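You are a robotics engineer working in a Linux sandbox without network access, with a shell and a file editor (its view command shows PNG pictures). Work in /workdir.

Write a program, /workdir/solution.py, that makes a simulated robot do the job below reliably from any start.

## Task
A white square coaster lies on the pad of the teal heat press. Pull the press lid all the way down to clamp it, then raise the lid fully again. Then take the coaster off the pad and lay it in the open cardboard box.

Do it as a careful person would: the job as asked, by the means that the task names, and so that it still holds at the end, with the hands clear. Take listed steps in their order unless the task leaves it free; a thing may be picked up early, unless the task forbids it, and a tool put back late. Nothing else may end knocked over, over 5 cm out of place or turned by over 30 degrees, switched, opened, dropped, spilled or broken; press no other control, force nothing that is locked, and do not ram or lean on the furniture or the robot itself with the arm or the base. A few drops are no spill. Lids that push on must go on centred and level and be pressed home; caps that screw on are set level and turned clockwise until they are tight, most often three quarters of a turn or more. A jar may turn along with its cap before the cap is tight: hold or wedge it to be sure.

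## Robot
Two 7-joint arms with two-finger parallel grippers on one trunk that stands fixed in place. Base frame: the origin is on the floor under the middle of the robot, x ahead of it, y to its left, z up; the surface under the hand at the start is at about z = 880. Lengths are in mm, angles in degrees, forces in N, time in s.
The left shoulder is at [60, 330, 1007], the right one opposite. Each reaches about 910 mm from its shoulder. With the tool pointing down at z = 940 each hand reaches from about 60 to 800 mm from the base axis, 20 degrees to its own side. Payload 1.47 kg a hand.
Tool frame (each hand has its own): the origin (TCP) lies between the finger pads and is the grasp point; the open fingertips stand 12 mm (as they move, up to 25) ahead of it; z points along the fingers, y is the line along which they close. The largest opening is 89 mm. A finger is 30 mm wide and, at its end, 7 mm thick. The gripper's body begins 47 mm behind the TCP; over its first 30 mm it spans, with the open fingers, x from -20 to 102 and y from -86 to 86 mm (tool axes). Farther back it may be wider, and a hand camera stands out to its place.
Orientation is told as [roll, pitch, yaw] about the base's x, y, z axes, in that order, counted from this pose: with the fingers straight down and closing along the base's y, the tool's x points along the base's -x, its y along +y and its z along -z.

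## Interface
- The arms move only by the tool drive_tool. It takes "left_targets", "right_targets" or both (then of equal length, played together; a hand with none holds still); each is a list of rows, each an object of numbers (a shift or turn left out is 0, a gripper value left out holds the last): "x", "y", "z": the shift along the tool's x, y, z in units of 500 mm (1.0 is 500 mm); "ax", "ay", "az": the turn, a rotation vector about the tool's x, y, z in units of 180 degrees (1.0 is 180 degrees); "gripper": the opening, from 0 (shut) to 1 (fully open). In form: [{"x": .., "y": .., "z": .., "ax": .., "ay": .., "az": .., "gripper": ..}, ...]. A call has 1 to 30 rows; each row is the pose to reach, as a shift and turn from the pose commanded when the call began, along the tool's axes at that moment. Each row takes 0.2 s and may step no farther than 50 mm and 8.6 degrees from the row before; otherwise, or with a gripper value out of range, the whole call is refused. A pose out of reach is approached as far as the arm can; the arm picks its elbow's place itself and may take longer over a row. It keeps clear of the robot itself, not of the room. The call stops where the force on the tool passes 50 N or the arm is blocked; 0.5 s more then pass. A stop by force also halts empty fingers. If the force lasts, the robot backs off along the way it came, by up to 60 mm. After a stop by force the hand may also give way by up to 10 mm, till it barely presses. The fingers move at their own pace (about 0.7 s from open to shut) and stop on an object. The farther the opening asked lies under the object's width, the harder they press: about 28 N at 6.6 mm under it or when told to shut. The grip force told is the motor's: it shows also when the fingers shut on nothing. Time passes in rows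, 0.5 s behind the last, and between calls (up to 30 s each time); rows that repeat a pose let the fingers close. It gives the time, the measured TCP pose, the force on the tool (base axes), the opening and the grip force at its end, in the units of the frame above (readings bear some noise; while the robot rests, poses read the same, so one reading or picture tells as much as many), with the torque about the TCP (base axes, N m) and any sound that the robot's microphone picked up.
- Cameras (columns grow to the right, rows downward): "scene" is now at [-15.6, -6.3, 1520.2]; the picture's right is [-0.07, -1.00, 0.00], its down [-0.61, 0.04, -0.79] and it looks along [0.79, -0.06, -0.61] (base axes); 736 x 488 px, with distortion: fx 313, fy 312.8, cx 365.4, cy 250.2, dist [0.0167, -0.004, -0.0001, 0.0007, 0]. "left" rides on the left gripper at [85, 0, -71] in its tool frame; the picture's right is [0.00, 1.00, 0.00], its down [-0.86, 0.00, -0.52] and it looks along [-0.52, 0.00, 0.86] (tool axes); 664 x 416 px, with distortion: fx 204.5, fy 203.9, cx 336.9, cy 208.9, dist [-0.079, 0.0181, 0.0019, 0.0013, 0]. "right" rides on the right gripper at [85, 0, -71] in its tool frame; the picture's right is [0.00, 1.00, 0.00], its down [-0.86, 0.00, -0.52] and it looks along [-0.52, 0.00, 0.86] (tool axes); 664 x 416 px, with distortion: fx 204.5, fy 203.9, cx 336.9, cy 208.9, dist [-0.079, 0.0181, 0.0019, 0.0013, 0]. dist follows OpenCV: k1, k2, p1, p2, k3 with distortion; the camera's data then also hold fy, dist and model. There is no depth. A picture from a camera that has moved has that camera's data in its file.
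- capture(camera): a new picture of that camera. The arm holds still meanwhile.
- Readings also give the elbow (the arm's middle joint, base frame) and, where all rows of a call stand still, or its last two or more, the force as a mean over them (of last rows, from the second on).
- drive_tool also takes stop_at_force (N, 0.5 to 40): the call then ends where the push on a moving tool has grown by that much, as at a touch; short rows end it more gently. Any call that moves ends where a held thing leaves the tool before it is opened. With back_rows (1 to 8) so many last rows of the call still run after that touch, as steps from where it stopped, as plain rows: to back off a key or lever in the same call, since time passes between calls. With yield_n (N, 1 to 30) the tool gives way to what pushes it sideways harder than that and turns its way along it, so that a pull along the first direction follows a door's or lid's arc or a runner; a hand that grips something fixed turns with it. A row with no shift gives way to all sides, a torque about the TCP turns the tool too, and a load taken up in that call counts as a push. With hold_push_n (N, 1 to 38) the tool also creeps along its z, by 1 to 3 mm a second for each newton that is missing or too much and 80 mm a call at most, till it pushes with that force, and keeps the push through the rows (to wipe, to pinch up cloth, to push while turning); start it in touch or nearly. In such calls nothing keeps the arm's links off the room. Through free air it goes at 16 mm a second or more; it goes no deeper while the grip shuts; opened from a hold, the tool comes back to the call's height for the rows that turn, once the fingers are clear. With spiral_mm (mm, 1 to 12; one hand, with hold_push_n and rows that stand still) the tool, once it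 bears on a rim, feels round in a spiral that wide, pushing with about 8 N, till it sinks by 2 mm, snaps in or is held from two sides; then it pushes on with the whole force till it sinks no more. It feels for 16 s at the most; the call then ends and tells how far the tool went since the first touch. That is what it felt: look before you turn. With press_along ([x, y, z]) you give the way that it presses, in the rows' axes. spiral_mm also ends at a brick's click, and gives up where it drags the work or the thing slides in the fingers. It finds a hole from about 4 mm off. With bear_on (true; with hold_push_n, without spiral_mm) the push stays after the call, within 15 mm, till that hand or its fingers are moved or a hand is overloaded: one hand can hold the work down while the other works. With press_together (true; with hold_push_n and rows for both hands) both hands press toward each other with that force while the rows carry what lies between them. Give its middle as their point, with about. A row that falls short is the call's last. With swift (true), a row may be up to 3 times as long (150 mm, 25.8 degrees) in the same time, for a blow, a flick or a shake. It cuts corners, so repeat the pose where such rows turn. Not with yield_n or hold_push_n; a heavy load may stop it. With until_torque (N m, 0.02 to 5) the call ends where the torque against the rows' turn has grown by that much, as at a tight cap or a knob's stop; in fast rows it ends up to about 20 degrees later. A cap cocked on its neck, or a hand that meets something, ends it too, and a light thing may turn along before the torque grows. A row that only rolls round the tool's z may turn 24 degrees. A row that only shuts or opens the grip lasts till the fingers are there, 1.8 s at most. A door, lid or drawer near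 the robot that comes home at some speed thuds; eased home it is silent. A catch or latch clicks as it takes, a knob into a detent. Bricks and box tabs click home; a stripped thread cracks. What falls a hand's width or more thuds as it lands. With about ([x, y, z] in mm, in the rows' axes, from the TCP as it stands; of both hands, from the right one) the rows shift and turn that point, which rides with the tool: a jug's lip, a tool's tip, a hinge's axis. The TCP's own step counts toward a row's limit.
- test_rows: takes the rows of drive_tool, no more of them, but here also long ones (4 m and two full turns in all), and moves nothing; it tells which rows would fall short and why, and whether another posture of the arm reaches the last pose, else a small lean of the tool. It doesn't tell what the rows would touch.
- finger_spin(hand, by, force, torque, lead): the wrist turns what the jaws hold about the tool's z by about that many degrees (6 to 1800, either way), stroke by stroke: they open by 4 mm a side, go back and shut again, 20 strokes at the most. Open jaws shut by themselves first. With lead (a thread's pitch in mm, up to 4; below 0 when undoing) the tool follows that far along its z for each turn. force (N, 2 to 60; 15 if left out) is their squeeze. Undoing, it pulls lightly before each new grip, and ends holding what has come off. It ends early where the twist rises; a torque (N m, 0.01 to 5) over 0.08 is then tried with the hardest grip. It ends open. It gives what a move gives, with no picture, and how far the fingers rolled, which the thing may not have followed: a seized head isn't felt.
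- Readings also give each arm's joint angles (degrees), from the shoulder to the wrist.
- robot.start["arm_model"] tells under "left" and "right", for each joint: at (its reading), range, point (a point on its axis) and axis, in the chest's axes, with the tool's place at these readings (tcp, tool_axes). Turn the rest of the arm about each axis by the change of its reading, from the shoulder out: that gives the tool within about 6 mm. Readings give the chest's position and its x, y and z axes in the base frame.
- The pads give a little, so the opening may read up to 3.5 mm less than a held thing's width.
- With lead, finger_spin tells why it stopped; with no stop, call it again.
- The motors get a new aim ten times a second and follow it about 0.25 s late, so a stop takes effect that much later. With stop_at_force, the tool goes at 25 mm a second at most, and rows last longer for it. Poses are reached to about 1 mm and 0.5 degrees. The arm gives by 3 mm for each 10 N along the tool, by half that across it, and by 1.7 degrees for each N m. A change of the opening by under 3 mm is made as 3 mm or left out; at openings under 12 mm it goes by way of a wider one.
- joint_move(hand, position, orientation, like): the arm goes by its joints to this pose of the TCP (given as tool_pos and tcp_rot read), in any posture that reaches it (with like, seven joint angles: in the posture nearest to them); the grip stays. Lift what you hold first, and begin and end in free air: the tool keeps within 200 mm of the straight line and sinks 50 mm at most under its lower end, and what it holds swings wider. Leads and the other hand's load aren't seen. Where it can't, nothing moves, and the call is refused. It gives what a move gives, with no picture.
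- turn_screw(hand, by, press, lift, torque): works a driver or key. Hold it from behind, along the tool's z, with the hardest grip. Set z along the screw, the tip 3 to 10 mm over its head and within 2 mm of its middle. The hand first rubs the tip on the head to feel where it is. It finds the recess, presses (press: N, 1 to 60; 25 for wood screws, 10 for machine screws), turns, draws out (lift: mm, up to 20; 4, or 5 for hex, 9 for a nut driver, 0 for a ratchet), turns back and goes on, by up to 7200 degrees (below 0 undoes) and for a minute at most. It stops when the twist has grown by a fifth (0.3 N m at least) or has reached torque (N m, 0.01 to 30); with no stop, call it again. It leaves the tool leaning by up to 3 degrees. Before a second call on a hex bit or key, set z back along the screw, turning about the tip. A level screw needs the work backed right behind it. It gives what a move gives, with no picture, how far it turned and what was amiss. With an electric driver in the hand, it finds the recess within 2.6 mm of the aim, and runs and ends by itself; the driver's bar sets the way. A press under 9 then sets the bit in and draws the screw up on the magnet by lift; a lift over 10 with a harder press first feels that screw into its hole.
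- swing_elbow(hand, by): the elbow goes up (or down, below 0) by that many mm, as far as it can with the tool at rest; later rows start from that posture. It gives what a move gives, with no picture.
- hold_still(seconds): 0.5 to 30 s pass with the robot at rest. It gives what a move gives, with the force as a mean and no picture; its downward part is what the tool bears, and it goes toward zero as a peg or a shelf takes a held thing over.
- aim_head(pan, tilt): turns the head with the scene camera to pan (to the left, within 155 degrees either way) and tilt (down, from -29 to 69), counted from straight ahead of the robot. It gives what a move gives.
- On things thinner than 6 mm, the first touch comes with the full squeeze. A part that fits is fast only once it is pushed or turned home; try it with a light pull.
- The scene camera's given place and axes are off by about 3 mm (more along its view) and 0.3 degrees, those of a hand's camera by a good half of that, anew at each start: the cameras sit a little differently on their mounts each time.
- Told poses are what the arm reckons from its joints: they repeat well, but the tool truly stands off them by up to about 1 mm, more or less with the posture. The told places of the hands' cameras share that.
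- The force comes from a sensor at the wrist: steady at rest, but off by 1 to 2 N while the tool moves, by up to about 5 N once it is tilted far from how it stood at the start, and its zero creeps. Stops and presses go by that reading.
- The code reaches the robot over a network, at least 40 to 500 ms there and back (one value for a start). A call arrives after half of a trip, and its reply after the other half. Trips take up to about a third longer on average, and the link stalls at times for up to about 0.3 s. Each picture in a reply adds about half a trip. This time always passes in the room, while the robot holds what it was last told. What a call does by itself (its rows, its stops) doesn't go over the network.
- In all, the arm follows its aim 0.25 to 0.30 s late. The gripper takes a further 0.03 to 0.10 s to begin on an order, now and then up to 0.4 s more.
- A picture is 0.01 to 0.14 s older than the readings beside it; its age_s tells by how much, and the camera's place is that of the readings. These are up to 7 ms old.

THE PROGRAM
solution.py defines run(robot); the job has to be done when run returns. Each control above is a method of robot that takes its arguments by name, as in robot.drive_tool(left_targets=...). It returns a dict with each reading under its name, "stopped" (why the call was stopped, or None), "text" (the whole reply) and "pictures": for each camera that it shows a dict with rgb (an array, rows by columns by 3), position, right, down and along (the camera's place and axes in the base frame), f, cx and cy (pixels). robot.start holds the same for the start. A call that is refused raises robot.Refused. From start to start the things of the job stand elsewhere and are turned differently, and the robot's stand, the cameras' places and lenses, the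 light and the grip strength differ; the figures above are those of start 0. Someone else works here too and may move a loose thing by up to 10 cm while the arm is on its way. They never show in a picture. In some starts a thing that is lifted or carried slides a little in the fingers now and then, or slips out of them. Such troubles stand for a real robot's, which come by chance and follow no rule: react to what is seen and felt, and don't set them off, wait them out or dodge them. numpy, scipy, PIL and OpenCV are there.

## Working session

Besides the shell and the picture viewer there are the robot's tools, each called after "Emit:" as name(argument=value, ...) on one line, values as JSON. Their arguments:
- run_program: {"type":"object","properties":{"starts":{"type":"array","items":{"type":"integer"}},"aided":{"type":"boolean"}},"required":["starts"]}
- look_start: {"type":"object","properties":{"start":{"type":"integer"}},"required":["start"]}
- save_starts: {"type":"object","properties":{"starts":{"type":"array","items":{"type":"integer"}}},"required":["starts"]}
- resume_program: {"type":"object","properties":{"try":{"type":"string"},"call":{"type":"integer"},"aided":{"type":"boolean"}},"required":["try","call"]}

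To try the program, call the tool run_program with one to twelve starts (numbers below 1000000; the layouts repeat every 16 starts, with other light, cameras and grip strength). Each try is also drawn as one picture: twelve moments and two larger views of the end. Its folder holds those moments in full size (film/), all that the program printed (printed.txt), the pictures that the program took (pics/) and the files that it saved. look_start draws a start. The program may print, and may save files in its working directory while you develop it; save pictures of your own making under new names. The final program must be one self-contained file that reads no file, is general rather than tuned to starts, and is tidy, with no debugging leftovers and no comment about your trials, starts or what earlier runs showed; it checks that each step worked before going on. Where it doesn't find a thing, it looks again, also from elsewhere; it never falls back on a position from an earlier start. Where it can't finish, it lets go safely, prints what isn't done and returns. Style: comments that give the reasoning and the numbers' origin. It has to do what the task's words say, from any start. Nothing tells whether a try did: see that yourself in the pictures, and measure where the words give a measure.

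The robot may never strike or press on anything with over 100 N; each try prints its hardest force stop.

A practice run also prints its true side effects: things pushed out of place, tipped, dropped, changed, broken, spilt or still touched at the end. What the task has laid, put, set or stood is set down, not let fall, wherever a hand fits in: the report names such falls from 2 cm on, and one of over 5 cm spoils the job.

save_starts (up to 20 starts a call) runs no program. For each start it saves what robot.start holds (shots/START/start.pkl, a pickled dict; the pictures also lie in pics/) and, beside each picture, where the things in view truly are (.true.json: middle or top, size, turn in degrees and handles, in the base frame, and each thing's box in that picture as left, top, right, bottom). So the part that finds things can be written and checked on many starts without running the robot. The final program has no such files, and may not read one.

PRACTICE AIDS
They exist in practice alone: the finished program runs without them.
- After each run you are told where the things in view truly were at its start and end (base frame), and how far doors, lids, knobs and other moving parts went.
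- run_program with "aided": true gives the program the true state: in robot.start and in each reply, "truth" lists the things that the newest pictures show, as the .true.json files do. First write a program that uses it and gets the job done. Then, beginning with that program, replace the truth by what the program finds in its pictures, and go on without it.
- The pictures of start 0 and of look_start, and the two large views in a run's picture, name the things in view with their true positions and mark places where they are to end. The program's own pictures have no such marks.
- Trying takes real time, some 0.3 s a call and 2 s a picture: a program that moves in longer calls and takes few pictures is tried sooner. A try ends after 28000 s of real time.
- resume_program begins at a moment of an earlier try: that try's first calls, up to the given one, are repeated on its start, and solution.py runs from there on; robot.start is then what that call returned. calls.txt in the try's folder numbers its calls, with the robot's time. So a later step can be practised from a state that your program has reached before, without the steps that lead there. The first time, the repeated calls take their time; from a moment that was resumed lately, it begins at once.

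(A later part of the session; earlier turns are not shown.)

View /workdir/view/a.png

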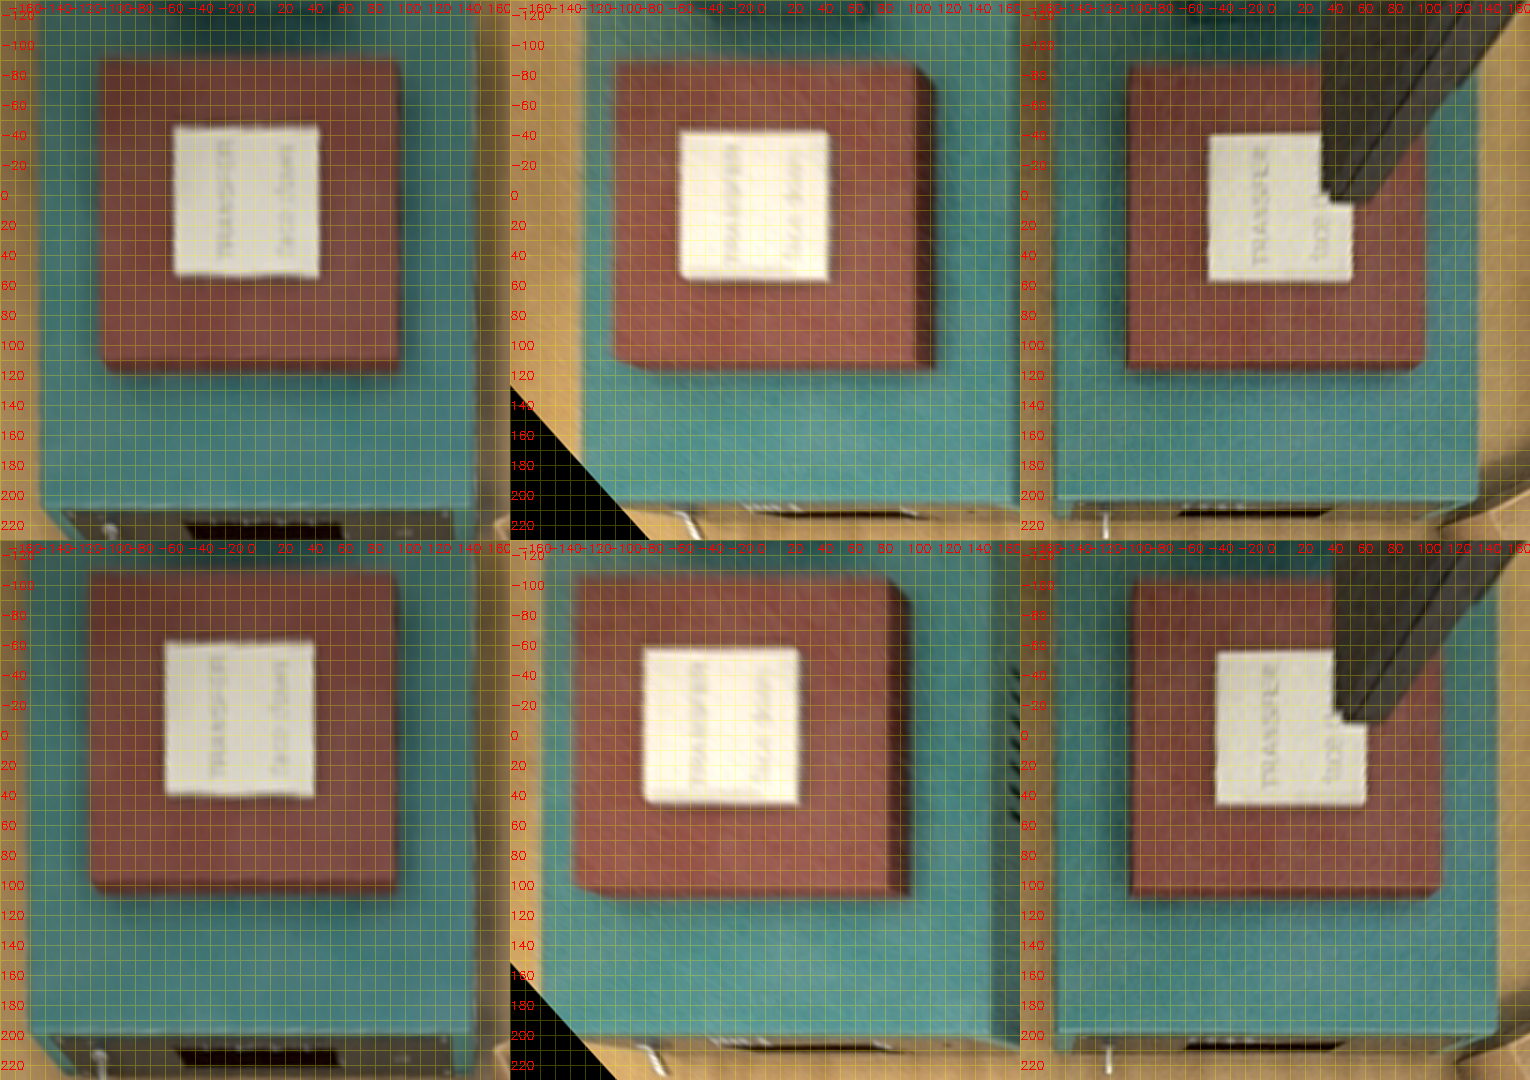

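View /workdir/view/b.png

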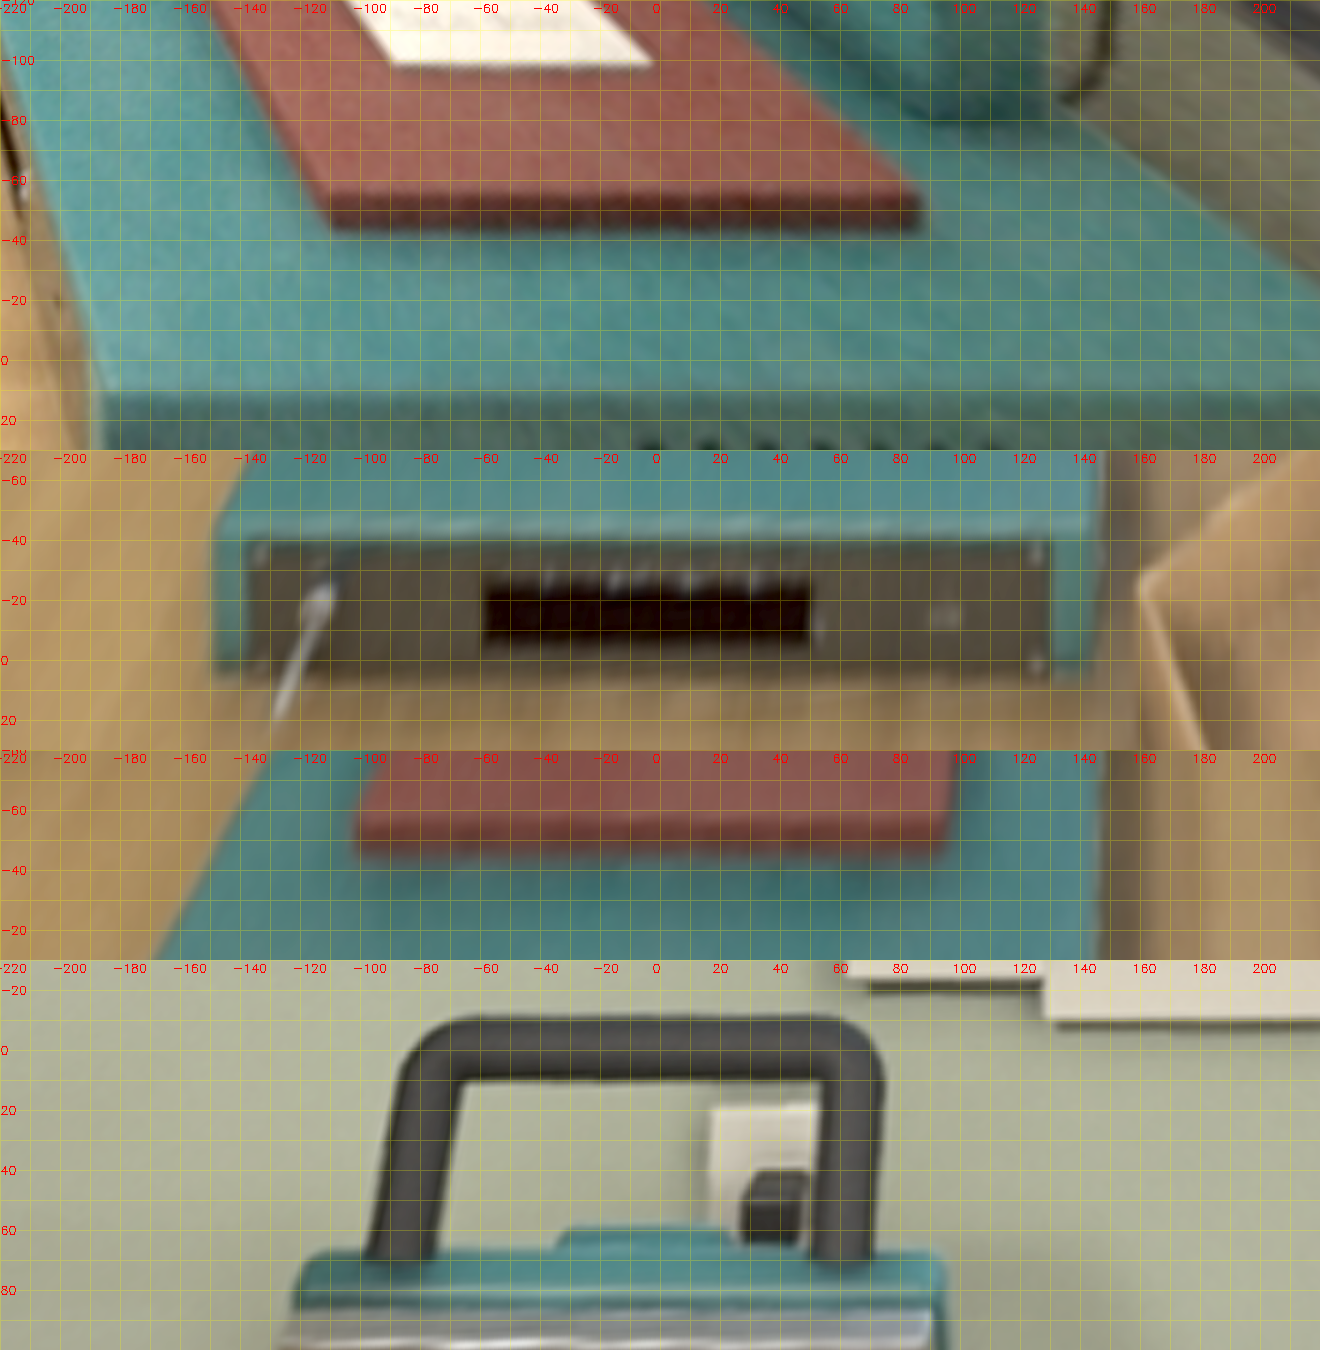

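```bash
cd /workdir; cat > dev/base.py <<'EOF'
import numpy as np, cv2, pickle
from scipy.spatial.transform import Rotation as Rot
DOWN=np.diag([-1.,1.,-1.])
X,Y,Z=np.eye(3)
def rpy2R(r): return Rot.from_euler('xyz',r,degrees=True).as_matrix()@DOWN
def R2rpy(R): return Rot.from_matrix(R@DOWN).as_euler('xyz',degrees=True)
def unit(v): v=np.asarray(v,float); return v/np.linalg.norm(v)
def cs(a): return np.cos(np.radians(a))
def sn(a): return np.sin(np.radians(a))
def frame(z,x):
    z=unit(z); x=np.asarray(x,float); x=unit(x-z*(x@z)); return np.column_stack([x,np.cross(z,x),z])
class Rig:
    def __init__(s,robot):
        s.r=robot; s.last=robot.start; s.cmd={}
    def pose(s,h): return np.array(s.last[h+'_tool_pos'],float), rpy2R(s.last[h+'_tcp_rot'])
    def truth(s,n):
        return [t for t in s.r.start['truth'] if t['name']==n][0]
    def rows(s,h,path,step=40,turn=7.5,keep=False):
        p0,R0=s.cmd[h] if keep and s.cmd.get(h) else s.pose(h); p,R=p0,R0; out=[]
        for w in path:
            q,Q=np.array(w[0],float),w[1]; g=w[2] if len(w)>2 else None
            rv=Rot.from_matrix(R.T@Q).as_rotvec()
            n=int(max(1,np.ceil(np.linalg.norm(q-p)/step),np.ceil(np.degrees(np.linalg.norm(rv))/turn)))
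            for i in range(1,n+1):
                a=p+(q-p)*i/n; A=R@Rot.from_rotvec(rv*i/n).as_matrix()
                d=R0.T@(a-p0)/500; t=Rot.from_matrix(R0.T@A).as_rotvec()/np.pi
                row=dict(zip(('x','y','z','ax','ay','az'),map(float,(*d,*t))))
                if g is not None: row['gripper']=float(g)/89
                out.append(row)
            p,R=q,Q
        return out
    def go(s,h,*path,step=40,turn=7.5,keep=False,tag='',**kw):
        rows=s.rows(h,path,step,turn,keep)
        s.last=s.r.drive_tool(**{h+'_targets':rows},**kw)
        s.cmd[h]=None if s.last['stopped'] else (np.array(path[-1][0],float),path[-1][1])
        s.show(h,tag); return s.last
    def grip(s,h,g):
        s.last=s.r.drive_tool(**{h+'_targets':[{'gripper':g/89}]}); s.show(h,'grip')
    def test(s,h,*path):
        t=s.r.test_rows(**{h+'_targets':s.rows(h,path,1e4,60)}); print('TEST',t['text']); return t
    def show(s,h,tag=''):
        L=s.last
        extra=[l for l in L['text'].split('\n') if not l.startswith(('left_','right_','chest','head','time_s','stops so','hardest',h+' joints allow','stopped'))]
        print(f"{tag} t={L['time_s']} {h[0]} p={L[h+'_tool_pos']} r={L[h+'_tcp_rot']} F={L[h+'_contact_force']} T={L[h+'_wrist_torque']} gap={L[h+'_finger_gap']} gf={L[h+'_grasp_force']} q={[round(a) for a in L[h+'_joint angles']]} el={[round(a) for a in L[h+'_elbow']]} {L['stopped'] or ''}",extra or '')
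    def snap(s,c,name=None):
        r=s.r.capture(camera=c); p=r['pictures'][c]
        if 'truth' in r: print('   truth',[(t['name'][-8:],t.get('centre'),t.get('now'),t.get('yaw'),t.get('tilt')) for t in r['truth'] if t['name'] in('heat press lid','coaster with transfer')])
        if name: pickle.dump((p,{k:v for k,v in s.last.items() if k!='pictures'}),open(name+'.pkl','wb'))
        return p
EOF
cat > dev/e2.py <<'EOF'
def run(robot):
    g=Rig(robot)
    lid=g.truth('heat press lid'); piv=np.array(lid['pivot'])
    side=1 if robot.start['left_joint angles'][6]<0 else -1
    def at(ang,back=0):
        a=45-20*ang/65
        z=np.array([cs(a),0,-sn(a)])
        return piv+310*np.array([-cs(ang+6),0,sn(ang+6)])-z*(3+back),frame(z,-side*Y)
    p,R=at(65,70)
    g.test('left',(p,R),at(65),at(40),at(20),at(0))
    g.test('left',(p,frame(R[:,2],-R[:,0])))
    g.go('left',(p,R,46),tag='pre')
    g.snap('left','pre')
    g.go('left',at(65),step=20,tag='in')
    g.snap('left','in'); g.snap('scene')
    g.grip('left',0)
    prev=65
    for a in [62,58,50,40,30,20,12,8,5,3,2,1,0,-1,-2]:
        r=g.go('left',*[at(b) for b in np.linspace(prev,a,int(abs(prev-a)/3)+2)[1:]],keep=True,tag=f'a{a}'); prev=a
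        if r['stopped']: break
        if a in(30,5,0): g.snap('scene')
    g.snap('scene','shut');g.snap('left','shutl')
    for a in [2,5,10,20,40,55,62,65,66,67]:
        r=g.go('left',*[at(b) for b in np.linspace(prev,a,int(abs(prev-a)/3)+2)[1:]],keep=True,tag=f'a{a}'); prev=a
    g.go('left',at(65),keep=True)
    g.grip('left',46)
    g.go('left',at(65,80))
    g.snap('scene')
EOF
cat dev/base.py dev/e2.py > solution.py
```

```text
(no output)
```

Emit:
run_program(starts=[0], aided=true)

```text
start 0: the program ran to its end; ended at 45 s after 42 calls; force stops 0; side effects: none; picture: runs/003_start0/film.png
truly, at the start (base frame, mm): heat press lid middle [615.0, 170.0, 1148.0], turned to 65.0 degrees (shut 0.0, open 65.0); coaster with transfer middle [540.0, 170.0, 957.0], turned 0.0 degrees; mailer top [415.0, -128.0, 884.0], turned -149.0 degrees; badge press lever middle [424.0, 555.0, 1183.0], turned to -0.0 degrees (shut 0.0, open 70.0); heat press  switch middle [338.0, 280.0, 913.0], turned to -0.0 degrees (shut 0.0, open 38.0); sticker pouch middle [300.0, -370.0, 882.0], turned -91.0 degrees; badge press upper die middle [430.0, 600.0, 1008.0], slid to -0.0 (shut 0.0, open 46.0); impulse sealer bar middle [608.0, -440.0, 997.0], turned to -0.0 degrees (shut 0.0, open 18.0); sticker pouch middle [300.0, -500.0, 882.0], turned -86.0 degrees; open mailer box middle [415.0, -128.0, 905.0], turned -149.0 degrees; impulse sealer timer knob middle [461.0, -550.0, 909.0], turned to 0.0 degrees (shut 0.0, open 270.0); heat press middle [550.0, 170.0, 945.0], turned -90.0 degrees; impulse sealer middle [570.0, -450.0, 922.0], turned -90.0 degrees
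truly, at the end (base frame, mm): heat press lid middle [616.0, 170.0, 1148.0], turned to 65.0 degrees (shut 0.0, open 65.0); coaster with transfer middle [540.0, 170.0, 957.0], turned 0.0 degrees; mailer top [415.0, -128.0, 884.0], turned -149.0 degrees; heat press plug middle [821.0, 170.0, 1150.0], turned -90.0 degrees; sticker pouch middle [300.0, -370.0, 882.0], turned -91.0 degrees; impulse sealer bar middle [608.0, -440.0, 997.0], turned to -0.0 degrees (shut 0.0, open 18.0); sticker pouch middle [300.0, -500.0, 882.0], turned -86.0 degrees; open mailer box middle [415.0, -128.0, 905.0], turned -149.0 degrees; impulse sealer timer knob middle [461.0, -550.0, 909.0], turned to 0.0 degrees (shut 0.0, open 270.0); heat press middle [550.0, 170.0, 945.0], turned -90.0 degrees; impulse sealer middle [570.0, -450.0, 922.0], turned -90.0 degrees; badge press lever middle [424.0, 555.0, 1183.0], turned to -0.0 degrees (shut 0.0, open 70.0); heat press cord middle [808.0, 170.0, 1001.0]
truly, parts that move: heat press lid turns from 0 (shut) to 65 (open) degrees: 65 at the start, 0.1 to 65 on the way, 65 at the end; badge press lever turns from 0 (shut) to 70 (open) degrees: -0 at the start, -0 to -0 on the way, -0 at the end; heat press  switch turns from 0 (shut) to 38 (open) degrees: -0 at the start, -0 to -0 on the way, -0 at the end; badge press upper die slides from 0 (shut) to 46 (open) mm: -0 at the start, -0 to -0 on the way, -0 at the end; impulse sealer bar turns from 0 (shut) to 18 (open) degrees: -0 at the start, -0 to -0 on the way, -0 at the end; impulse sealer timer knob turns from 0 (shut) to 270 (open) degrees: 0 at the start, 0 to 0 on the way, 0 at the end
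', [538.0, 170.0, 985.0], 0.1, None, None), ('transfer', [540.0, 170.0, 957.0], None, 0.0, 0)]
a2 t=28.0 l p=[395.5, 169.6, 1040.1] r=[-44.9, -0.1, 90.0] F=[0.0, -3.8, -10.3] T=[-0.15, 0.08, -0.02] gap=21.7 gf=27.6 q=[59, -50, -18, 157, -60, 51, -15] el=[-25, 505, 1232]  
a5 t=29.1 l p=[397.0, 169.8, 1055.3] r=[-45.5, -0.3, 90.1] F=[-5.1, -2.5, -11.5] T=[-0.19, 0.13, 0.03] gap=21.7 gf=28.3 q=[59, -50, -17, 155, -59, 53, -17] el=[-26, 505, 1232]  
a10 t=30.2 l p=[401.6, 169.8, 1084.6] r=[-47.0, -0.5, 90.2] F=[-10.1, 0.3, -6.4] T=[-0.04, 0.26, 0.08] gap=21.7 gf=28.0 q=[59, -50, -16, 152, -58, 55, -19] el=[-26, 504, 1232]  
a20 t=31.7 l p=[419.0, 169.9, 1138.0] r=[-50.1, -0.3, 89.9] F=[-16.7, 1.8, -2.6] T=[0.03, 0.36, 0.14] gap=21.7 gf=27.6 q=[60, -49, -16, 144, -58, 57, -22] el=[-21, 500, 1237]  
a40 t=33.8 l p=[483.6, 169.5, 1225.7] r=[-56.4, -0.2, 89.7] F=[-12.1, 2.6, -1.5] T=[0.15, 0.25, -0.09] gap=21.7 gf=28.1 q=[61, -40, -20, 129, -60, 53, -28] el=[4, 468, 1264]  
a55 t=35.7 l p=[549.5, 169.5, 1273.5] r=[-61.0, -0.5, 89.9] F=[-10.6, 2.4, -2.1] T=[0.13, 0.21, -0.05] gap=21.7 gf=27.9 q=[62, -29, -28, 117, -62, 46, -32] el=[34, 432, 1286]  
a62 t=37.0 l p=[583.7, 169.3, 1289.1] r=[-63.1, -0.3, 89.8] F=[-9.8, 2.3, -2.8] T=[0.16, 0.18, -0.13] gap=21.7 gf=28.0 q=[63, -24, -32, 111, -60, 41, -34] el=[50, 410, 1294]  
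a65 t=38.1 l p=[598.4, 169.5, 1294.8] r=[-64.4, -0.3, 89.8] F=[-9.7, 1.6, -3.0] T=[0.15, 0.19, -0.16] gap=21.7 gf=27.8 q=[63, -21, -33, 109, -60, 39, -34] el=[57, 400, 1296]  
a66 t=39.0 l p=[603.9, 169.3, 1296.5] r=[-64.4, -0.4, 89.8] F=[-10.4, 2.4, -3.1] T=[0.14, 0.17, -0.14] gap=21.7 gf=27.5 q=[63, -20, -34, 108, -59, 38, -35] el=[60, 396, 1297]  
a67 t=40.1 l p=[604.0, 169.3, 1296.5] r=[-65.0, -0.4, 89.8] F=[-27.5, 6.4, -9.1] T=[0.16, 0.09, -0.02] gap=21.7 gf=27.8 q=[63, -20, -34, 108, -60, 38, -34] el=[59, 395, 1297]  
 t=41.0 l p=[604.0, 169.3, 1296.4] r=[-65.0, -0.3, 89.8] F=[3.0, -0.9, -0.2] T=[0.24, -0.19, -0.05] gap=21.7 gf=28.3 q=[62, -20, -34, 109, -60, 38, -34] el=[58, 396, 1297]  
grip t=42.9 l p=[601.7, 169.7, 1299.0] r=[-65.0, 0.2, 89.8] F=[-0.2, 0.2, -0.2] T=[0.05, -0.02, 0.01] gap=46.0 gf=0.1 q=[62, -20, -34, 109, -60, 38, -34] el=[57, 398, 1297]  
 t=44.3 l p=[528.5, 170.0, 1333.3] r=[-65.3, -0.2, 90.2] F=[0.0, 0.2, 0.1] T=[0.07, 0.03, 0.01] gap=46.0 gf=0.2 q=[62, -31, -23, 112, -62, 51, -33] el=[27, 438, 1282]  
   truth [('ress lid', [616.0, 170.0, 1148.0], 65.0, None, None), ('transfer', [540.0, 170.0, 957.0], None, 0.0, 0)]
```

```bash
cd /workdir; head -32 runs/003_start0/printed.txt | cut -c1-260
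```

```text
TEST every row is in reach
TEST left hand would fall short: row 2 (row 2: joint 7 at its end (1 is at the shoulder); short by 107.0 mm and 40.0 degrees; another posture of the arm reaches the last pose)
pre t=4.2 l p=[537.7, 170.3, 1329.0] r=[-64.9, 0.0, 90.0] F=[0.4, 0.8, -0.3] T=[0.01, -0.02, -0.08] gap=45.6 gf=0.1 q=[62, -30, -24, 112, -61, 49, -34] el=[29, 433, 1285]  
   truth [('ress lid', [615.0, 170.0, 1148.0], 65.0, None, None), ('transfer', [540.0, 170.0, 957.0], None, 0.0, 0)]
in t=6.0 l p=[602.1, 170.5, 1300.3] r=[-65.2, 0.1, 90.2] F=[0.1, 0.3, 0.3] T=[0.06, 0.04, 0.0] gap=45.6 gf=0.1 q=[64, -21, -34, 108, -61, 39, -33] el=[59, 399, 1297]  
   truth [('ress lid', [615.0, 170.0, 1148.0], 65.0, None, None), ('transfer', [540.0, 170.0, 957.0], None, 0.0, 0)]
   truth [('ress lid', [615.0, 170.0, 1148.0], 65.0, None, None), ('transfer', [540.0, 170.0, 957.0], None, 0.0, 0)]
grip t=7.8 l p=[601.4, 170.0, 1297.9] r=[-65.0, -0.3, 90.0] F=[-2.6, 0.9, 0.1] T=[0.2, 0.03, -0.22] gap=21.7 gf=28.0 q=[64, -21, -34, 109, -61, 39, -33] el=[58, 399, 1296]  
a62 t=8.9 l p=[588.9, 169.9, 1293.3] r=[-64.7, -0.4, 90.0] F=[5.7, -1.3, -0.3] T=[0.34, -0.23, -0.04] gap=21.7 gf=28.1 q=[63, -23, -32, 111, -62, 40, -32] el=[51, 408, 1294]  
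a58 t=10.0 l p=[568.9, 170.0, 1285.5] r=[-63.3, -0.5, 90.1] F=[5.6, -1.6, 0.1] T=[0.39, -0.15, 0.09] gap=21.7 gf=27.9 q=[62, -26, -29, 114, -62, 43, -32] el=[41, 420, 1290]  
a50 t=11.3 l p=[530.8, 169.9, 1265.8] r=[-61.2, -0.5, 90.1] F=[3.8, -1.1, 1.4] T=[0.32, -0.21, 0.0] gap=21.7 gf=27.4 q=[60, -32, -24, 120, -62, 48, -30] el=[21, 441, 1280]  
a40 t=13.0 l p=[487.1, 170.1, 1232.5] r=[-58.1, -0.3, 89.8] F=[0.7, 0.3, 3.4] T=[0.3, -0.27, -0.06] gap=21.7 gf=27.8 q=[60, -39, -20, 129, -62, 52, -27] el=[3, 468, 1265]  
a30 t=14.5 l p=[452.1, 169.9, 1189.7] r=[-54.9, -0.2, 89.7] F=[1.2, -0.2, 2.2] T=[0.24, -0.27, -0.04] gap=21.7 gf=28.0 q=[59, -45, -17, 137, -60, 54, -25] el=[-13, 485, 1251]  
   truth [('ress lid', [550.0, 170.0, 1072.0], 30.3, None, None), ('transfer', [540.0, 170.0, 957.0], None, 0.0, 0)]
a20 t=16.2 l p=[424.5, 170.0, 1142.3] r=[-51.8, -0.2, 89.9] F=[1.0, 1.7, 0.5] T=[0.2, -0.29, -0.04] gap=21.7 gf=27.9 q=[60, -49, -16, 144, -60, 55, -22] el=[-22, 498, 1238]  
a12 t=17.5 l p=[408.5, 169.8, 1103.0] r=[-49.2, -0.1, 89.9] F=[0.5, 0.2, 1.9] T=[0.04, -0.24, -0.01] gap=21.7 gf=27.4 q=[60, -51, -16, 150, -60, 55, -19] el=[-25, 506, 1231]  
a8 t=18.6 l p=[402.4, 169.7, 1081.9] r=[-47.9, -0.1, 89.8] F=[0.7, -0.1, 0.9] T=[-0.08, -0.27, -0.02] gap=21.7 gf=28.1 q=[60, -51, -17, 153, -59, 54, -18] el=[-27, 507, 1230]  
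a5 t=19.7 l p=[399.2, 169.8, 1066.1] r=[-47.1, -0.1, 89.9] F=[1.6, -1.3, 1.0] T=[0.02, -0.25, 0.03] gap=21.7 gf=27.7 q=[59, -51, -17, 155, -60, 52, -17] el=[-28, 506, 1230]  
   truth [('ress lid', [537.0, 170.0, 1000.0], 5.2, None, None), ('transfer', [540.0, 170.0, 957.0], None, 0.0, 0)]
a3 t=21.6 l p=[397.2, 169.8, 1053.9] r=[-46.3, -0.1, 89.9] F=[-0.3, -1.2, -1.5] T=[-0.04, -0.2, 0.04] gap=21.7 gf=27.6 q=[59, -51, -17, 156, -60, 52, -16] el=[-28, 505, 1231]  
a2 t=22.6 l p=[396.8, 169.8, 1051.6] r=[-46.3, -0.1, 89.9] F=[1.2, -0.4, -0.4] T=[0.07, -0.23, 0.05] gap=21.7 gf=28.2 q=[59, -51, -17, 156, -60, 51, -16] el=[-28, 505, 1231]  
a1 t=23.4 l p=[395.8, 169.8, 1044.3] r=[-45.6, -0.1, 89.9] F=[-1.8, 0.1, -0.3] T=[-0.02, -0.19, 0.04] gap=21.7 gf=27.4 q=[58, -50, -18, 157, -60, 51, -16] el=[-28, 504, 1232]  
a0 t=24.3 l p=[395.3, 169.8, 1040.6] r=[-45.5, -0.1, 89.9] F=[-2.2, 0.7, 0.1] T=[0.02, -0.18, 0.0] gap=21.7 gf=28.3 q=[58, -50, -18, 157, -61, 50, -15] el=[-28, 503, 1233]  ['heard: click']
   truth [('ress lid', [538.0, 170.0, 986.0], 0.4, None, None), ('transfer', [540.0, 170.0, 957.0], None, 0.0, 0)]
a-1 t=25.5 l p=[395.4, 169.7, 1039.5] r=[-45.3, 0.0, 89.9] F=[2.1, 0.2, 2.7] T=[0.05, -0.26, -0.02] gap=21.7 gf=27.7 q=[59, -50, -19, 157, -61, 51, -15] el=[-25, 506, 1232]  
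a-2 t=26.4 l p=[395.3, 169.7, 1039.2] r=[-45.4, 0.0, 89.9] F=[-1.1, 3.0, 11.5] T=[0.26, 0.06, 0.04] gap=21.7 gf=27.9 q=[59, -50, -19, 157, -61, 51, -15] el=[-25, 506, 1232]  
   truth [('ress lid', [538.0, 170.0, 985.0], 0.1, None, None), ('transfer', [540.0, 170.0, 957.0], None, 0.0, 0)]
   truth [('ress lid', [538.0, 170.0, 985.0], 0.1, None, None), ('transfer', [540.0, 170.0, 957.0], None, 0.0, 0)]
a2 t=28.0 l p=[395.5, 169.6, 1040.1] r=[-44.9, -0.1, 90.0] F=[0.0, -3.8, -10.3] T=[-0.15, 0.08, -0.02] gap=21.7 gf=27.6 q=[59, -50, -18, 157, -60, 51, -15] el=[-25, 505, 1232]  
a5 t=29.1 l p=[397.0, 169.8, 1055.3] r=[-45.5, -0.3, 90.1] F=[-5.1, -2.5, -11.5] T=[-0.19, 0.13, 0.03] gap=21.7 gf=28.3 q=[59, -50, -17, 155, -59, 53, -17] el=[-26, 505, 1232]  
a10 t=30.2 l p=[401.6, 169.8, 1084.6] r=[-47.0, -0.5, 90.2] F=[-10.1, 0.3, -6.4] T=[-0.04, 0.26, 0.08] gap=21.7 gf=28.0 q=[59, -50, -16, 152, -58, 55, -19] el=[-26, 504, 1232]  
a20 t=31.7 l p=[419.0, 169.9, 1138.0] r=[-50.1, -0.3, 89.9] F=[-16.7, 1.8, -2.6] T=[0.03, 0.36, 0.14] gap=21.7 gf=27.6 q=[60, -49, -16, 144, -58, 57, -22] el=[-21, 500, 1237]  
```

View /workdir/runs/003_start0/film.png

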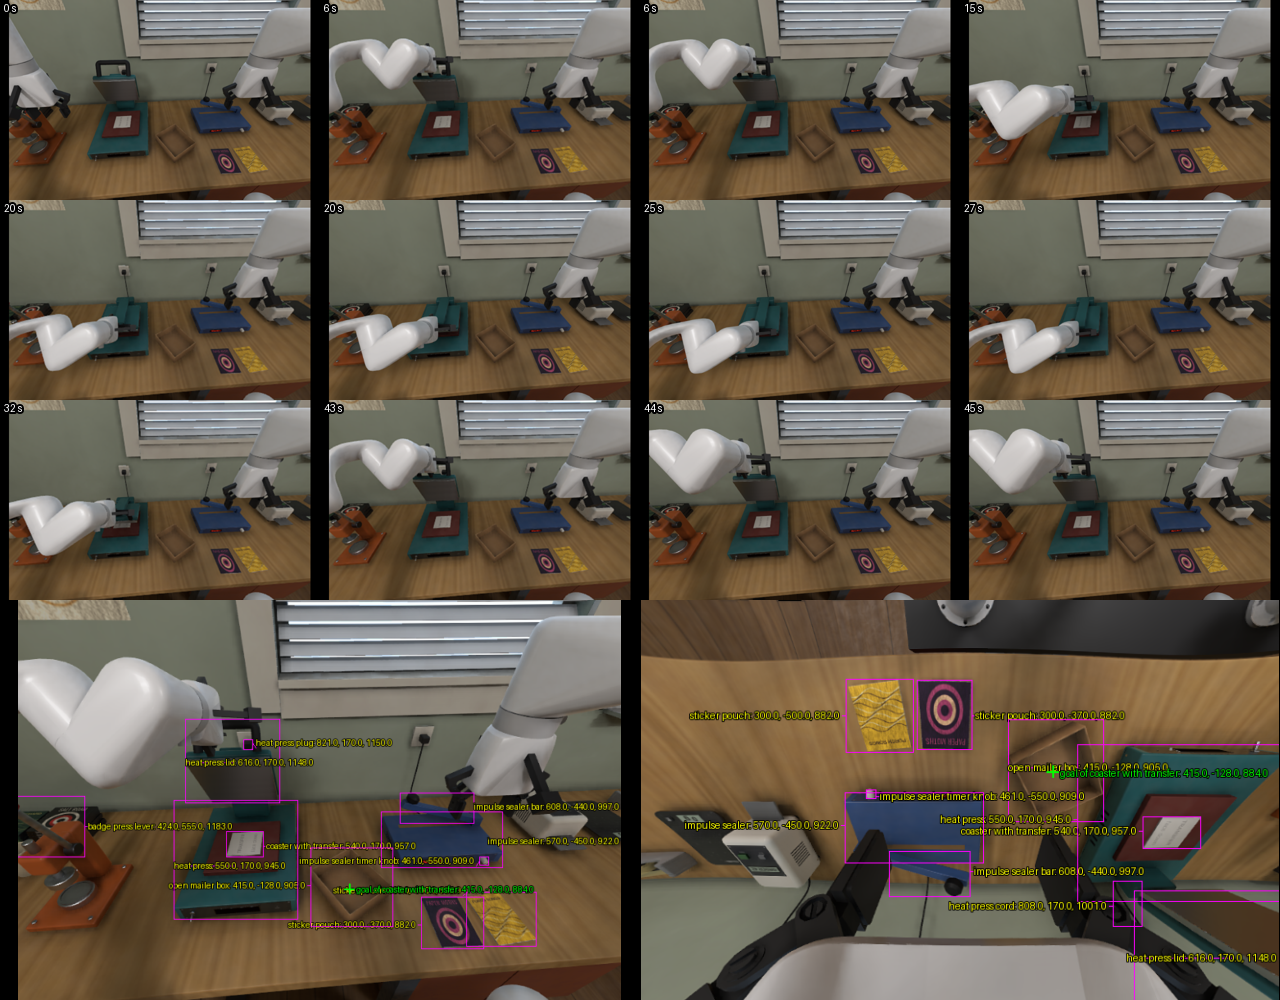

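```bash
cd /workdir; cat > dev/e3.py <<'EOF'
def slant(d,a):
    z=d*cs(a)-Z*sn(a)
    return frame(z,np.cross(Z,d))
def low(R):
    return R[:,1]*(-np.sign(R[2,1]))
def run(robot):
    g=Rig(robot); h='right'
    c=np.array(g.truth('coaster with transfer')['centre'])
    d=Y
    R=slant(d,50)
    def heel(P,R): return P-25*R[:,2]-7*low(R), R
    def inner(P,R,gap): return P-25*R[:,2]-gap/2*low(R), R, gap
    top=c+2*Z+d*10
    g.test(h,heel(top+60*Z,R),heel(top,R))
    g.go(h,(*heel(top+100*Z-100*d,R),0),tag='pre')
    g.snap('right','pre')
    g.go(h,heel(top+15*Z,R),tag='above')
    g.snap('right','above');g.snap('scene')
    g.go(h,heel(top-8*Z,R),step=2,stop_at_force=3,tag='touch')
    p,_=g.pose(h); print('heel',p+25*R[:,2]+7*low(R))
    g.go(h,(p,g.pose(h)[1]),(p,g.pose(h)[1]),tag='still')
    g.go(h,(p-d*40,R),step=10,tag='drag',hold_push_n=4,press_along=list(R.T@-Z))
    g.snap('scene')
    p2,_=g.pose(h); p2[1]=p[1]-82
    g.go(h,(p2,R),step=10,tag='drag',hold_push_n=4,press_along=list(R.T@-Z))
    g.go(h,(p2+20*Z,R),tag='up')
    g.snap('scene');g.snap('right','slid')
EOF
cat dev/base.py dev/e3.py > solution.py
```

```text
(no output)
```

Emit:
run_program(starts=[0], aided=true)

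```text
start 0: the program ran to its end; ended at 16 s after 14 calls; force stops 0; side effects: none; picture: runs/004_start0/film.png
truly, at the start (base frame, mm): heat press lid middle [615.0, 170.0, 1148.0], turned to 65.0 degrees (shut 0.0, open 65.0); coaster with transfer middle [540.0, 170.0, 957.0], turned 0.0 degrees; mailer top [415.0, -128.0, 884.0], turned -149.0 degrees; badge press lever middle [424.0, 555.0, 1183.0], turned to -0.0 degrees (shut 0.0, open 70.0); heat press  switch middle [338.0, 280.0, 913.0], turned to -0.0 degrees (shut 0.0, open 38.0); sticker pouch middle [300.0, -370.0, 882.0], turned -91.0 degrees; badge press upper die middle [430.0, 600.0, 1008.0], slid to -0.0 (shut 0.0, open 46.0); impulse sealer bar middle [608.0, -440.0, 997.0], turned to -0.0 degrees (shut 0.0, open 18.0); sticker pouch middle [300.0, -500.0, 882.0], turned -86.0 degrees; open mailer box middle [415.0, -128.0, 905.0], turned -149.0 degrees; impulse sealer timer knob middle [461.0, -550.0, 909.0], turned to 0.0 degrees (shut 0.0, open 270.0); heat press middle [550.0, 170.0, 945.0], turned -90.0 degrees; impulse sealer middle [570.0, -450.0, 922.0], turned -90.0 degrees
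truly, at the end (base frame, mm): heat press lid middle [615.0, 170.0, 1148.0], turned to 64.9 degrees (shut 0.0, open 65.0); coaster with transfer middle [539.0, 87.0, 957.0], turned 0.0 degrees; mailer top [415.0, -128.0, 884.0], turned -149.0 degrees; heat press middle [550.0, 170.0, 945.0], turned -90.0 degrees; badge press lever middle [424.0, 555.0, 1183.0], turned to -0.0 degrees (shut 0.0, open 70.0); open mailer box middle [415.0, -128.0, 905.0], turned -149.0 degrees; heat press  switch middle [338.0, 280.0, 913.0], turned to -0.0 degrees (shut 0.0, open 38.0); heat press plug middle [821.0, 170.0, 1150.0], turned -90.0 degrees; badge press upper die middle [430.0, 600.0, 1008.0], slid to -0.0 (shut 0.0, open 46.0)
truly, parts that move: heat press lid turns from 0 (shut) to 65 (open) degrees: 65 at the start, 64.9 to 65 on the way, 64.9 at the end; badge press lever turns from 0 (shut) to 70 (open) degrees: -0 at the start, -0 to -0 on the way, -0 at the end; heat press  switch turns from 0 (shut) to 38 (open) degrees: -0 at the start, -0 to -0 on the way, -0 at the end; badge press upper die slides from 0 (shut) to 46 (open) mm: -0 at the start, -0 to -0 on the way, -0 at the end; impulse sealer bar turns from 0 (shut) to 18 (open) degrees: -0 at the start, -0 to -0 on the way, -0 at the end; impulse sealer timer knob turns from 0 (shut) to 270 (open) degrees: 0 at the start, 0 to 0 on the way, 0 at the end
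TEST every row is in reach
pre t=3.6 r p=[539.9, 69.8, 1083.0] r=[40.2, -0.1, 0.0] F=[-0.3, -0.1, -0.3] T=[0.04, -0.04, -0.03] gap=0.0 gf=23.2 q=[72, 19, -52, 92, 56, 68, -175] el=[137, -223, 1274]  
   truth [('ress lid', [615.0, 170.0, 1148.0], 65.0, None, None), ('transfer', [540.0, 170.0, 957.0], None, 0.0, 0)]
above t=5.5 r p=[540.6, 167.9, 997.0] r=[40.0, 0.1, -0.1] F=[-0.3, 0.4, -0.4] T=[0.0, -0.03, -0.02] gap=0.0 gf=23.3 q=[70, 33, -43, 86, 66, 60, -175] el=[160, -163, 1232]  
   truth [('ress lid', [615.0, 170.0, 1148.0], 65.0, None, None), ('transfer', [540.0, 170.0, 957.0], None, 0.0, 0)]
   truth [('ress lid', [615.0, 170.0, 1148.0], 65.0, None, None), ('transfer', [540.0, 170.0, 957.0], None, 0.0, 0)]
touch t=9.2 r p=[539.8, 169.1, 980.5] r=[40.0, 0.1, -0.1] F=[-0.7, -0.1, 0.6] T=[0.0, -0.06, -0.04] gap=0.0 gf=22.3 q=[62, 31, -31, 88, 61, 54, -175] el=[171, -175, 1235] stopped in row 12 (right hand): the force on the tool changed by as much as was asked; the commanded pose now lies on the row's line, as far along as the tool got 
heel [539.8        179.80737914 956.84937565]
still t=10.3 r p=[539.9, 169.2, 980.5] r=[40.0, 0.1, -0.1] F=[-0.6, 0.0, 0.4] T=[-0.02, -0.06, -0.04] gap=0.0 gf=22.9 q=[63, 31, -31, 88, 61, 54, -175] el=[171, -175, 1235]  
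drag t=12.0 r p=[540.0, 130.0, 980.4] r=[40.2, -0.1, 0.3] F=[-0.1, 1.3, 4.1] T=[0.09, 0.06, -0.05] gap=0.0 gf=22.0 q=[49, 24, -16, 95, 54, 50, -176] el=[178, -216, 1255]  
   truth [('ress lid', [615.0, 170.0, 1148.0], 64.9, None, None), ('transfer', [540.0, 131.0, 957.0], None, 0.0, 0)]
drag t=14.0 r p=[540.0, 87.3, 980.5] r=[40.0, -0.3, -0.3] F=[0.5, 1.9, 4.3] T=[0.11, 0.02, -0.06] gap=0.0 gf=22.5 q=[30, 18, 3, 102, 47, 46, -176] el=[181, -257, 1269]  
up t=15.0 r p=[539.5, 86.2, 996.6] r=[39.5, 0.3, 0.2] F=[-0.1, 0.2, -0.4] T=[0.02, -0.02, -0.01] gap=0.0 gf=22.8 q=[25, 18, 8, 100, 43, 48, -173] el=[182, -265, 1271]  
   truth [('ress lid', [615.0, 170.0, 1148.0], 64.9, None, None), ('transfer', [539.0, 87.0, 957.0], None, 0.0, 0)]
   truth [('ress lid', [615.0, 170.0, 1148.0], 64.9, None, None), ('transfer', [539.0, 87.0, 957.0], None, 0.0, 0)]
```

```bash
cd /workdir; cat > dev/kin.py <<'EOF'
import numpy as np, pickle, sys
sys.path.insert(0,'/workdir/dev')
from base import *
ST=pickle.load(open('/workdir/shots/0/start.pkl','rb'))
CH=np.array([0,0,1007.])
class Arm:
    def __init__(s,h,st=ST):
        m=st['arm_model'][h]; s.at=np.array(m['at']); s.rng=np.array(m['range']); s.pt=np.array(m['point'])+CH; s.ax=np.array(m['axis']); s.ax/=np.linalg.norm(s.ax,axis=1)[:,None]
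        s.tcp=np.array(m['tcp'])+CH; s.R=np.array(m['tool_axes']).T
    def fk(s,q):
        R=np.eye(3); t=np.zeros(3); P=[];A=[]
        for i in range(7):
            P.append(R@s.pt[i]+t); A.append(R@s.ax[i])
            r=Rot.from_rotvec(s.ax[i]*np.radians(q[i]-s.at[i])).as_matrix()
            t=R@(s.pt[i]-r@s.pt[i])+t; R=R@r
        return R@s.tcp+t,R@s.R,np.array(P),np.array(A)
    def jac(s,q):
        p,R,P,A=s.fk(q); return p,R,P,np.vstack([np.cross(A,p-P).T/300,A.T])
    def ik(s,p1,R1,q,n=60,w=None):
        q=np.array(q,float)
        for _ in range(n):
            p,R,P,J=s.jac(q)
            e=np.r_[(p1-p)/300,Rot.from_matrix(R1@R.T).as_rotvec()]
            if np.linalg.norm(e)<1e-4: return q,True
            dq=J.T@np.linalg.solve(J@J.T+1e-4*np.eye(6),e); m=np.abs(dq).max()
            q=q+np.degrees(dq)*min(1,.3/m)
        return q,False
    def family(s,p1,R1,q,steps=120):
        out=[]
        for sg in (1,-1):
            qq=q.copy(); prev=None
            for _ in range(steps):
                J=s.jac(qq)[3]; n=np.linalg.svd(J)[2][-1]
                if prev is None: n=n*sg
                elif n@prev<0: n=-n
                prev=n; qq,ok=s.ik(p1,R1,qq+4*n,10)
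                if not ok: break
                out.append(qq.copy())
        return out
    def margin(s,q): return min((q-s.rng[:,0]).min(),(s.rng[:,1]-q).min())
    def track(s,q,p1,R1,n=12):
        p0,R0,_,_=s.fk(q); rv=Rot.from_matrix(R0.T@R1).as_rotvec()
        for i in range(1,n+1): q,ok=s.ik(p0+(p1-p0)*i/n,R0@Rot.from_rotvec(rv*i/n).as_matrix(),q)
        return q,ok
if __name__=='__main__':
    np.set_printoptions(precision=0,suppress=True)
    a=Arm('right'); print(a.fk([70, 33, -43, 86, 66, 60, -175])[0], a.fk([70, 33, -43, 86, 66, 60, -175])[2][3])
    for name,d,sx in [('A near',Y,1),('A far',Y,-1),('B camleft',X,1),('B camright',X,-1),('diag',unit(X+Y),1),('diag-',unit(X+Y),-1)]:
        for c in [(540,120),(590,220)]:
          for al,off in [(50,0),(38,-125),(65,-80)]:
            z=d*cs(al)-Z*sn(al); R=frame(z,sx*np.cross(Z,d)); p=np.array([*c,955.])+d*off-25*z
            q,ok=a.track(a.at,p,R)
            print(name,c,al,ok,q,a.fk(q)[2][3],round(a.margin(q)))
EOF
python3 dev/kin.py
```

```text
[539. 168. 997.] [ 159. -162. 1232.]
A near (540, 120) 50 True [  74.   29.  -51.   97.   70.   61. -185.] [ 146. -175. 1246.] -10
A near (540, 120) 38 True [ 129.  -37. -100.  120.   22.   34. -177.] [ 215. -439. 1237.] -2
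A near (540, 120) 65 True [  73.   23.  -51.   99.   46.   62. -175.] [ 142. -204. 1264.] 0
A near (590, 220) 50 True [  60.   47.  -38.   67.   69.   63. -171.] [ 211. -137. 1177.] 4
A near (590, 220) 38 True [  65.   36.  -53.   94.   87.   72. -198.] [ 182. -167. 1224.] -23
A near (590, 220) 65 True [  59.   42.  -39.   69.   50.   70. -165.] [ 204. -153. 1198.] 10
A far (540, 120) 50 True [ 61.  24. -33.  98.  61.  54.  -2.] [ 161. -205. 1257.] 83
A far (540, 120) 38 True [ 59.  15. -46. 114.  73.  65. -25.] [ 150. -252. 1280.] 67
A far (540, 120) 65 True [ 54.  17. -28. 100.  36.  57.  10.] [ 157. -237. 1273.] 81
A far (590, 220) 50 True [ 59.  47. -37.  67.  68.  63.   9.] [ 212. -139. 1178.] 70
A far (590, 220) 38 True [ 60.  33. -45.  95.  83.  68. -18.] [ 188. -183. 1232.] 85
A far (590, 220) 65 True [ 56.  40. -33.  69.  46.  68.  16.] [ 209. -162. 1203.] 72
B camleft (540, 120) 50 True [ 52.  19.  -1. 102. -48.  42.  -7.] [ 150. -216. 1267.] 79
B camleft (540, 120) 38 True [ 19.  12.  52. 119. -74.  60.  24.] [ 135. -260. 1287.] 62
B camleft (540, 120) 65 True [ 54.  14.   1. 104. -27.  51. -20.] [ 129. -232. 1279.] 77
B camleft (590, 220) 50 True [ 63.  43. -14.  67. -30.  50. -20.] [ 178. -125. 1187.] 70
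B camleft (590, 220) 38 True [ 51.  29.  21.  92. -72.  62.  16.] [ 163. -174. 1239.] 89
B camleft (590, 220) 65 True [ 64.  38. -10.  69. -17.  61. -27.] [ 166. -137. 1207.] 72
B camright (540, 120) 50 True [  79.   21.  -32.  103.  -34.   36. -195.] [ 116. -189. 1263.] -20
B camright (540, 120) 38 True [  80.    8.  -13.  120.  -66.   51. -159.] [  88. -243. 1290.] 16
B camright (540, 120) 65 True [  85.   16.  -33.  104.  -15.   48. -207.] [  99. -210. 1277.] -32
B camright (590, 220) 50 True [  70.   45.  -26.   68.  -19.   47. -205.] [ 163. -113. 1183.] -30
B camright (590, 220) 38 True [  79.   28.  -16.   93.  -55.   50. -169.] [ 108. -153. 1241.] 6
B camright (590, 220) 65 True [  74.   40.  -27.   69.   -4.   59. -213.] [ 143. -121. 1202.] -38
diag (540, 120) 50 True [  71.   15.  -27.  117.   29.   11. -114.] [ 122. -225. 1279.] 61
diag (540, 120) 38 True [ 67.  -8. -25. 153.  -1. -18. -94.] [  84. -331. 1304.] 28
diag (540, 120) 65 True [ 66.   3. -24. 121.   4.  31. -95.] [ 105. -280. 1297.] 60
diag (590, 220) 50 True [  68.   35.  -27.   88.   31.   21. -108.] [ 158. -147. 1220.] 67
diag (590, 220) 38 True [  66.   15.  -12.  111.  117.   -7. -198.] [ 119. -220. 1277.] -23
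diag (590, 220) 65 True [ 68.  24. -25.  95.  15.  39. -98.] [ 143. -187. 1254.] 77
diag- (540, 120) 50 True [  81.   17.  -37.  116.   38.   13. -301.] [ 111. -213. 1276.] -126
diag- (540, 120) 38 True [ 110.  -19.  -76.  136. -118.    5. -172.] [ 136. -390. 1288.] 3
diag- (540, 120) 65 True [ 146.  -16. -100.  120.  -26.   34. -254.] [ 162. -337. 1287.] -79
diag- (590, 220) 50 True [  66.   34.  -23.   89.   27.   21. -286.] [ 163. -152. 1222.] -111
diag- (590, 220) 38 True [  77.   15.  -42.  125.  -57.  -16. -212.] [ 120. -227. 1280.] -37
diag- (590, 220) 65 True [  82.   29.  -44.   94.   29.   42. -286.] [ 120. -161. 1244.] -111
```

```bash
cd /workdir; cat > dev/e4.py <<'EOF'
def slant(d,a):
    z=d*cs(a)-Z*sn(a)
    return frame(z,np.cross(Z,d))
def low(R):
    return R[:,1]*(-np.sign(R[2,1]))
def run(robot):
    g=Rig(robot); h='right'
    c=np.array(g.truth('coaster with transfer')['centre'])
    d=X
    R=slant(d,55)
    def heel(P,R,gap=0): return P-25*R[:,2]-(7+gap/2)*low(R), R, gap
    def inner(P,R,gap): return P-25*R[:,2]-gap/2*low(R), R, gap
    top=c+2*Z+d*5
    g.go('left',((330,400,1330),g.pose('left')[1]))
    g.go(h,heel(top+150*Z-130*d-150*Y,R),turn=8,tag='pre')
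    g.go(h,heel(top+60*Z-60*d,R),tag='pre')
    g.snap('right','pre')
    g.go(h,heel(top+8*Z,R),tag='above')
    g.snap('right','above');g.snap('scene')
    g.go(h,heel(top-8*Z,R),step=2,stop_at_force=3,tag='touch')
    p,_=g.pose(h); print('heel',p+25*R[:,2]+7*low(R))
    g.go(h,(p-d*82,R),step=10,tag='drag',hold_push_n=4,press_along=list(R.T@-Z))
    p,_=g.pose(h)
    g.go(h,(p+20*Z,R),tag='up')
    near=c-d*(82+47.5)-2*Z
    a0=37; R=slant(d,a0); gap=26
    g.go(h,heel(near-d*15+20*Z,R,gap),heel(near-d*15-5*Z,R,gap),tag='front')
    g.snap('right','slid')
    g.go(h,heel(near-d*15-22*Z,R,gap),step=2,stop_at_force=3,tag='touch')
    p,Rm=g.pose(h); hb=p+25*Rm[:,2]+(7+gap/2)*low(Rm); print('heel',hb)
    hb[:2]=near[:2]; hb[2]+=1.5
    tipz=hb[2]+7*cs(a0); ov=(near[2]-tipz)/sn(a0); print('ov',ov)
    g.go(h,heel(hb-d*15,R,gap),tag='raise')
    far=near+d*(95+4)
    def arc(th,ov,gap=gap):
        R=slant(d,max(a0,th+2)); return inner(far+95*(-d*cs(th)+Z*sn(th))+ov*R[:,2],R,gap)
    g.go(h,arc(0,ov),step=5,tag='under')
    g.snap('right','under')
    g.go(h,*[arc(t,ov+t/20) for t in np.arange(4,37,4)],tag='lift')
    g.snap('right','l36')
    g.go(h,*[arc(t,ov+t/20) for t in np.arange(40,69,4)],tag='lift')
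    g.snap('right','l68')
    g.go(h,arc(68,30),step=5,tag='deep')
    g.snap('right','deep')
    g.go(h,*[arc(68,30,k) for k in (20,14,8,4,0,0)],tag='shut')
    g.grip(h,0)
    g.snap('right','shut')
    p,R=g.pose(h)
    g.go(h,(p+40*Z-20*d,R),step=15,tag='lifted')
    g.snap('right','lifted');g.snap('scene','lifteds');g.snap('left')
EOF
cat dev/base.py dev/e4.py > solution.py
```

```text
(no output)
```

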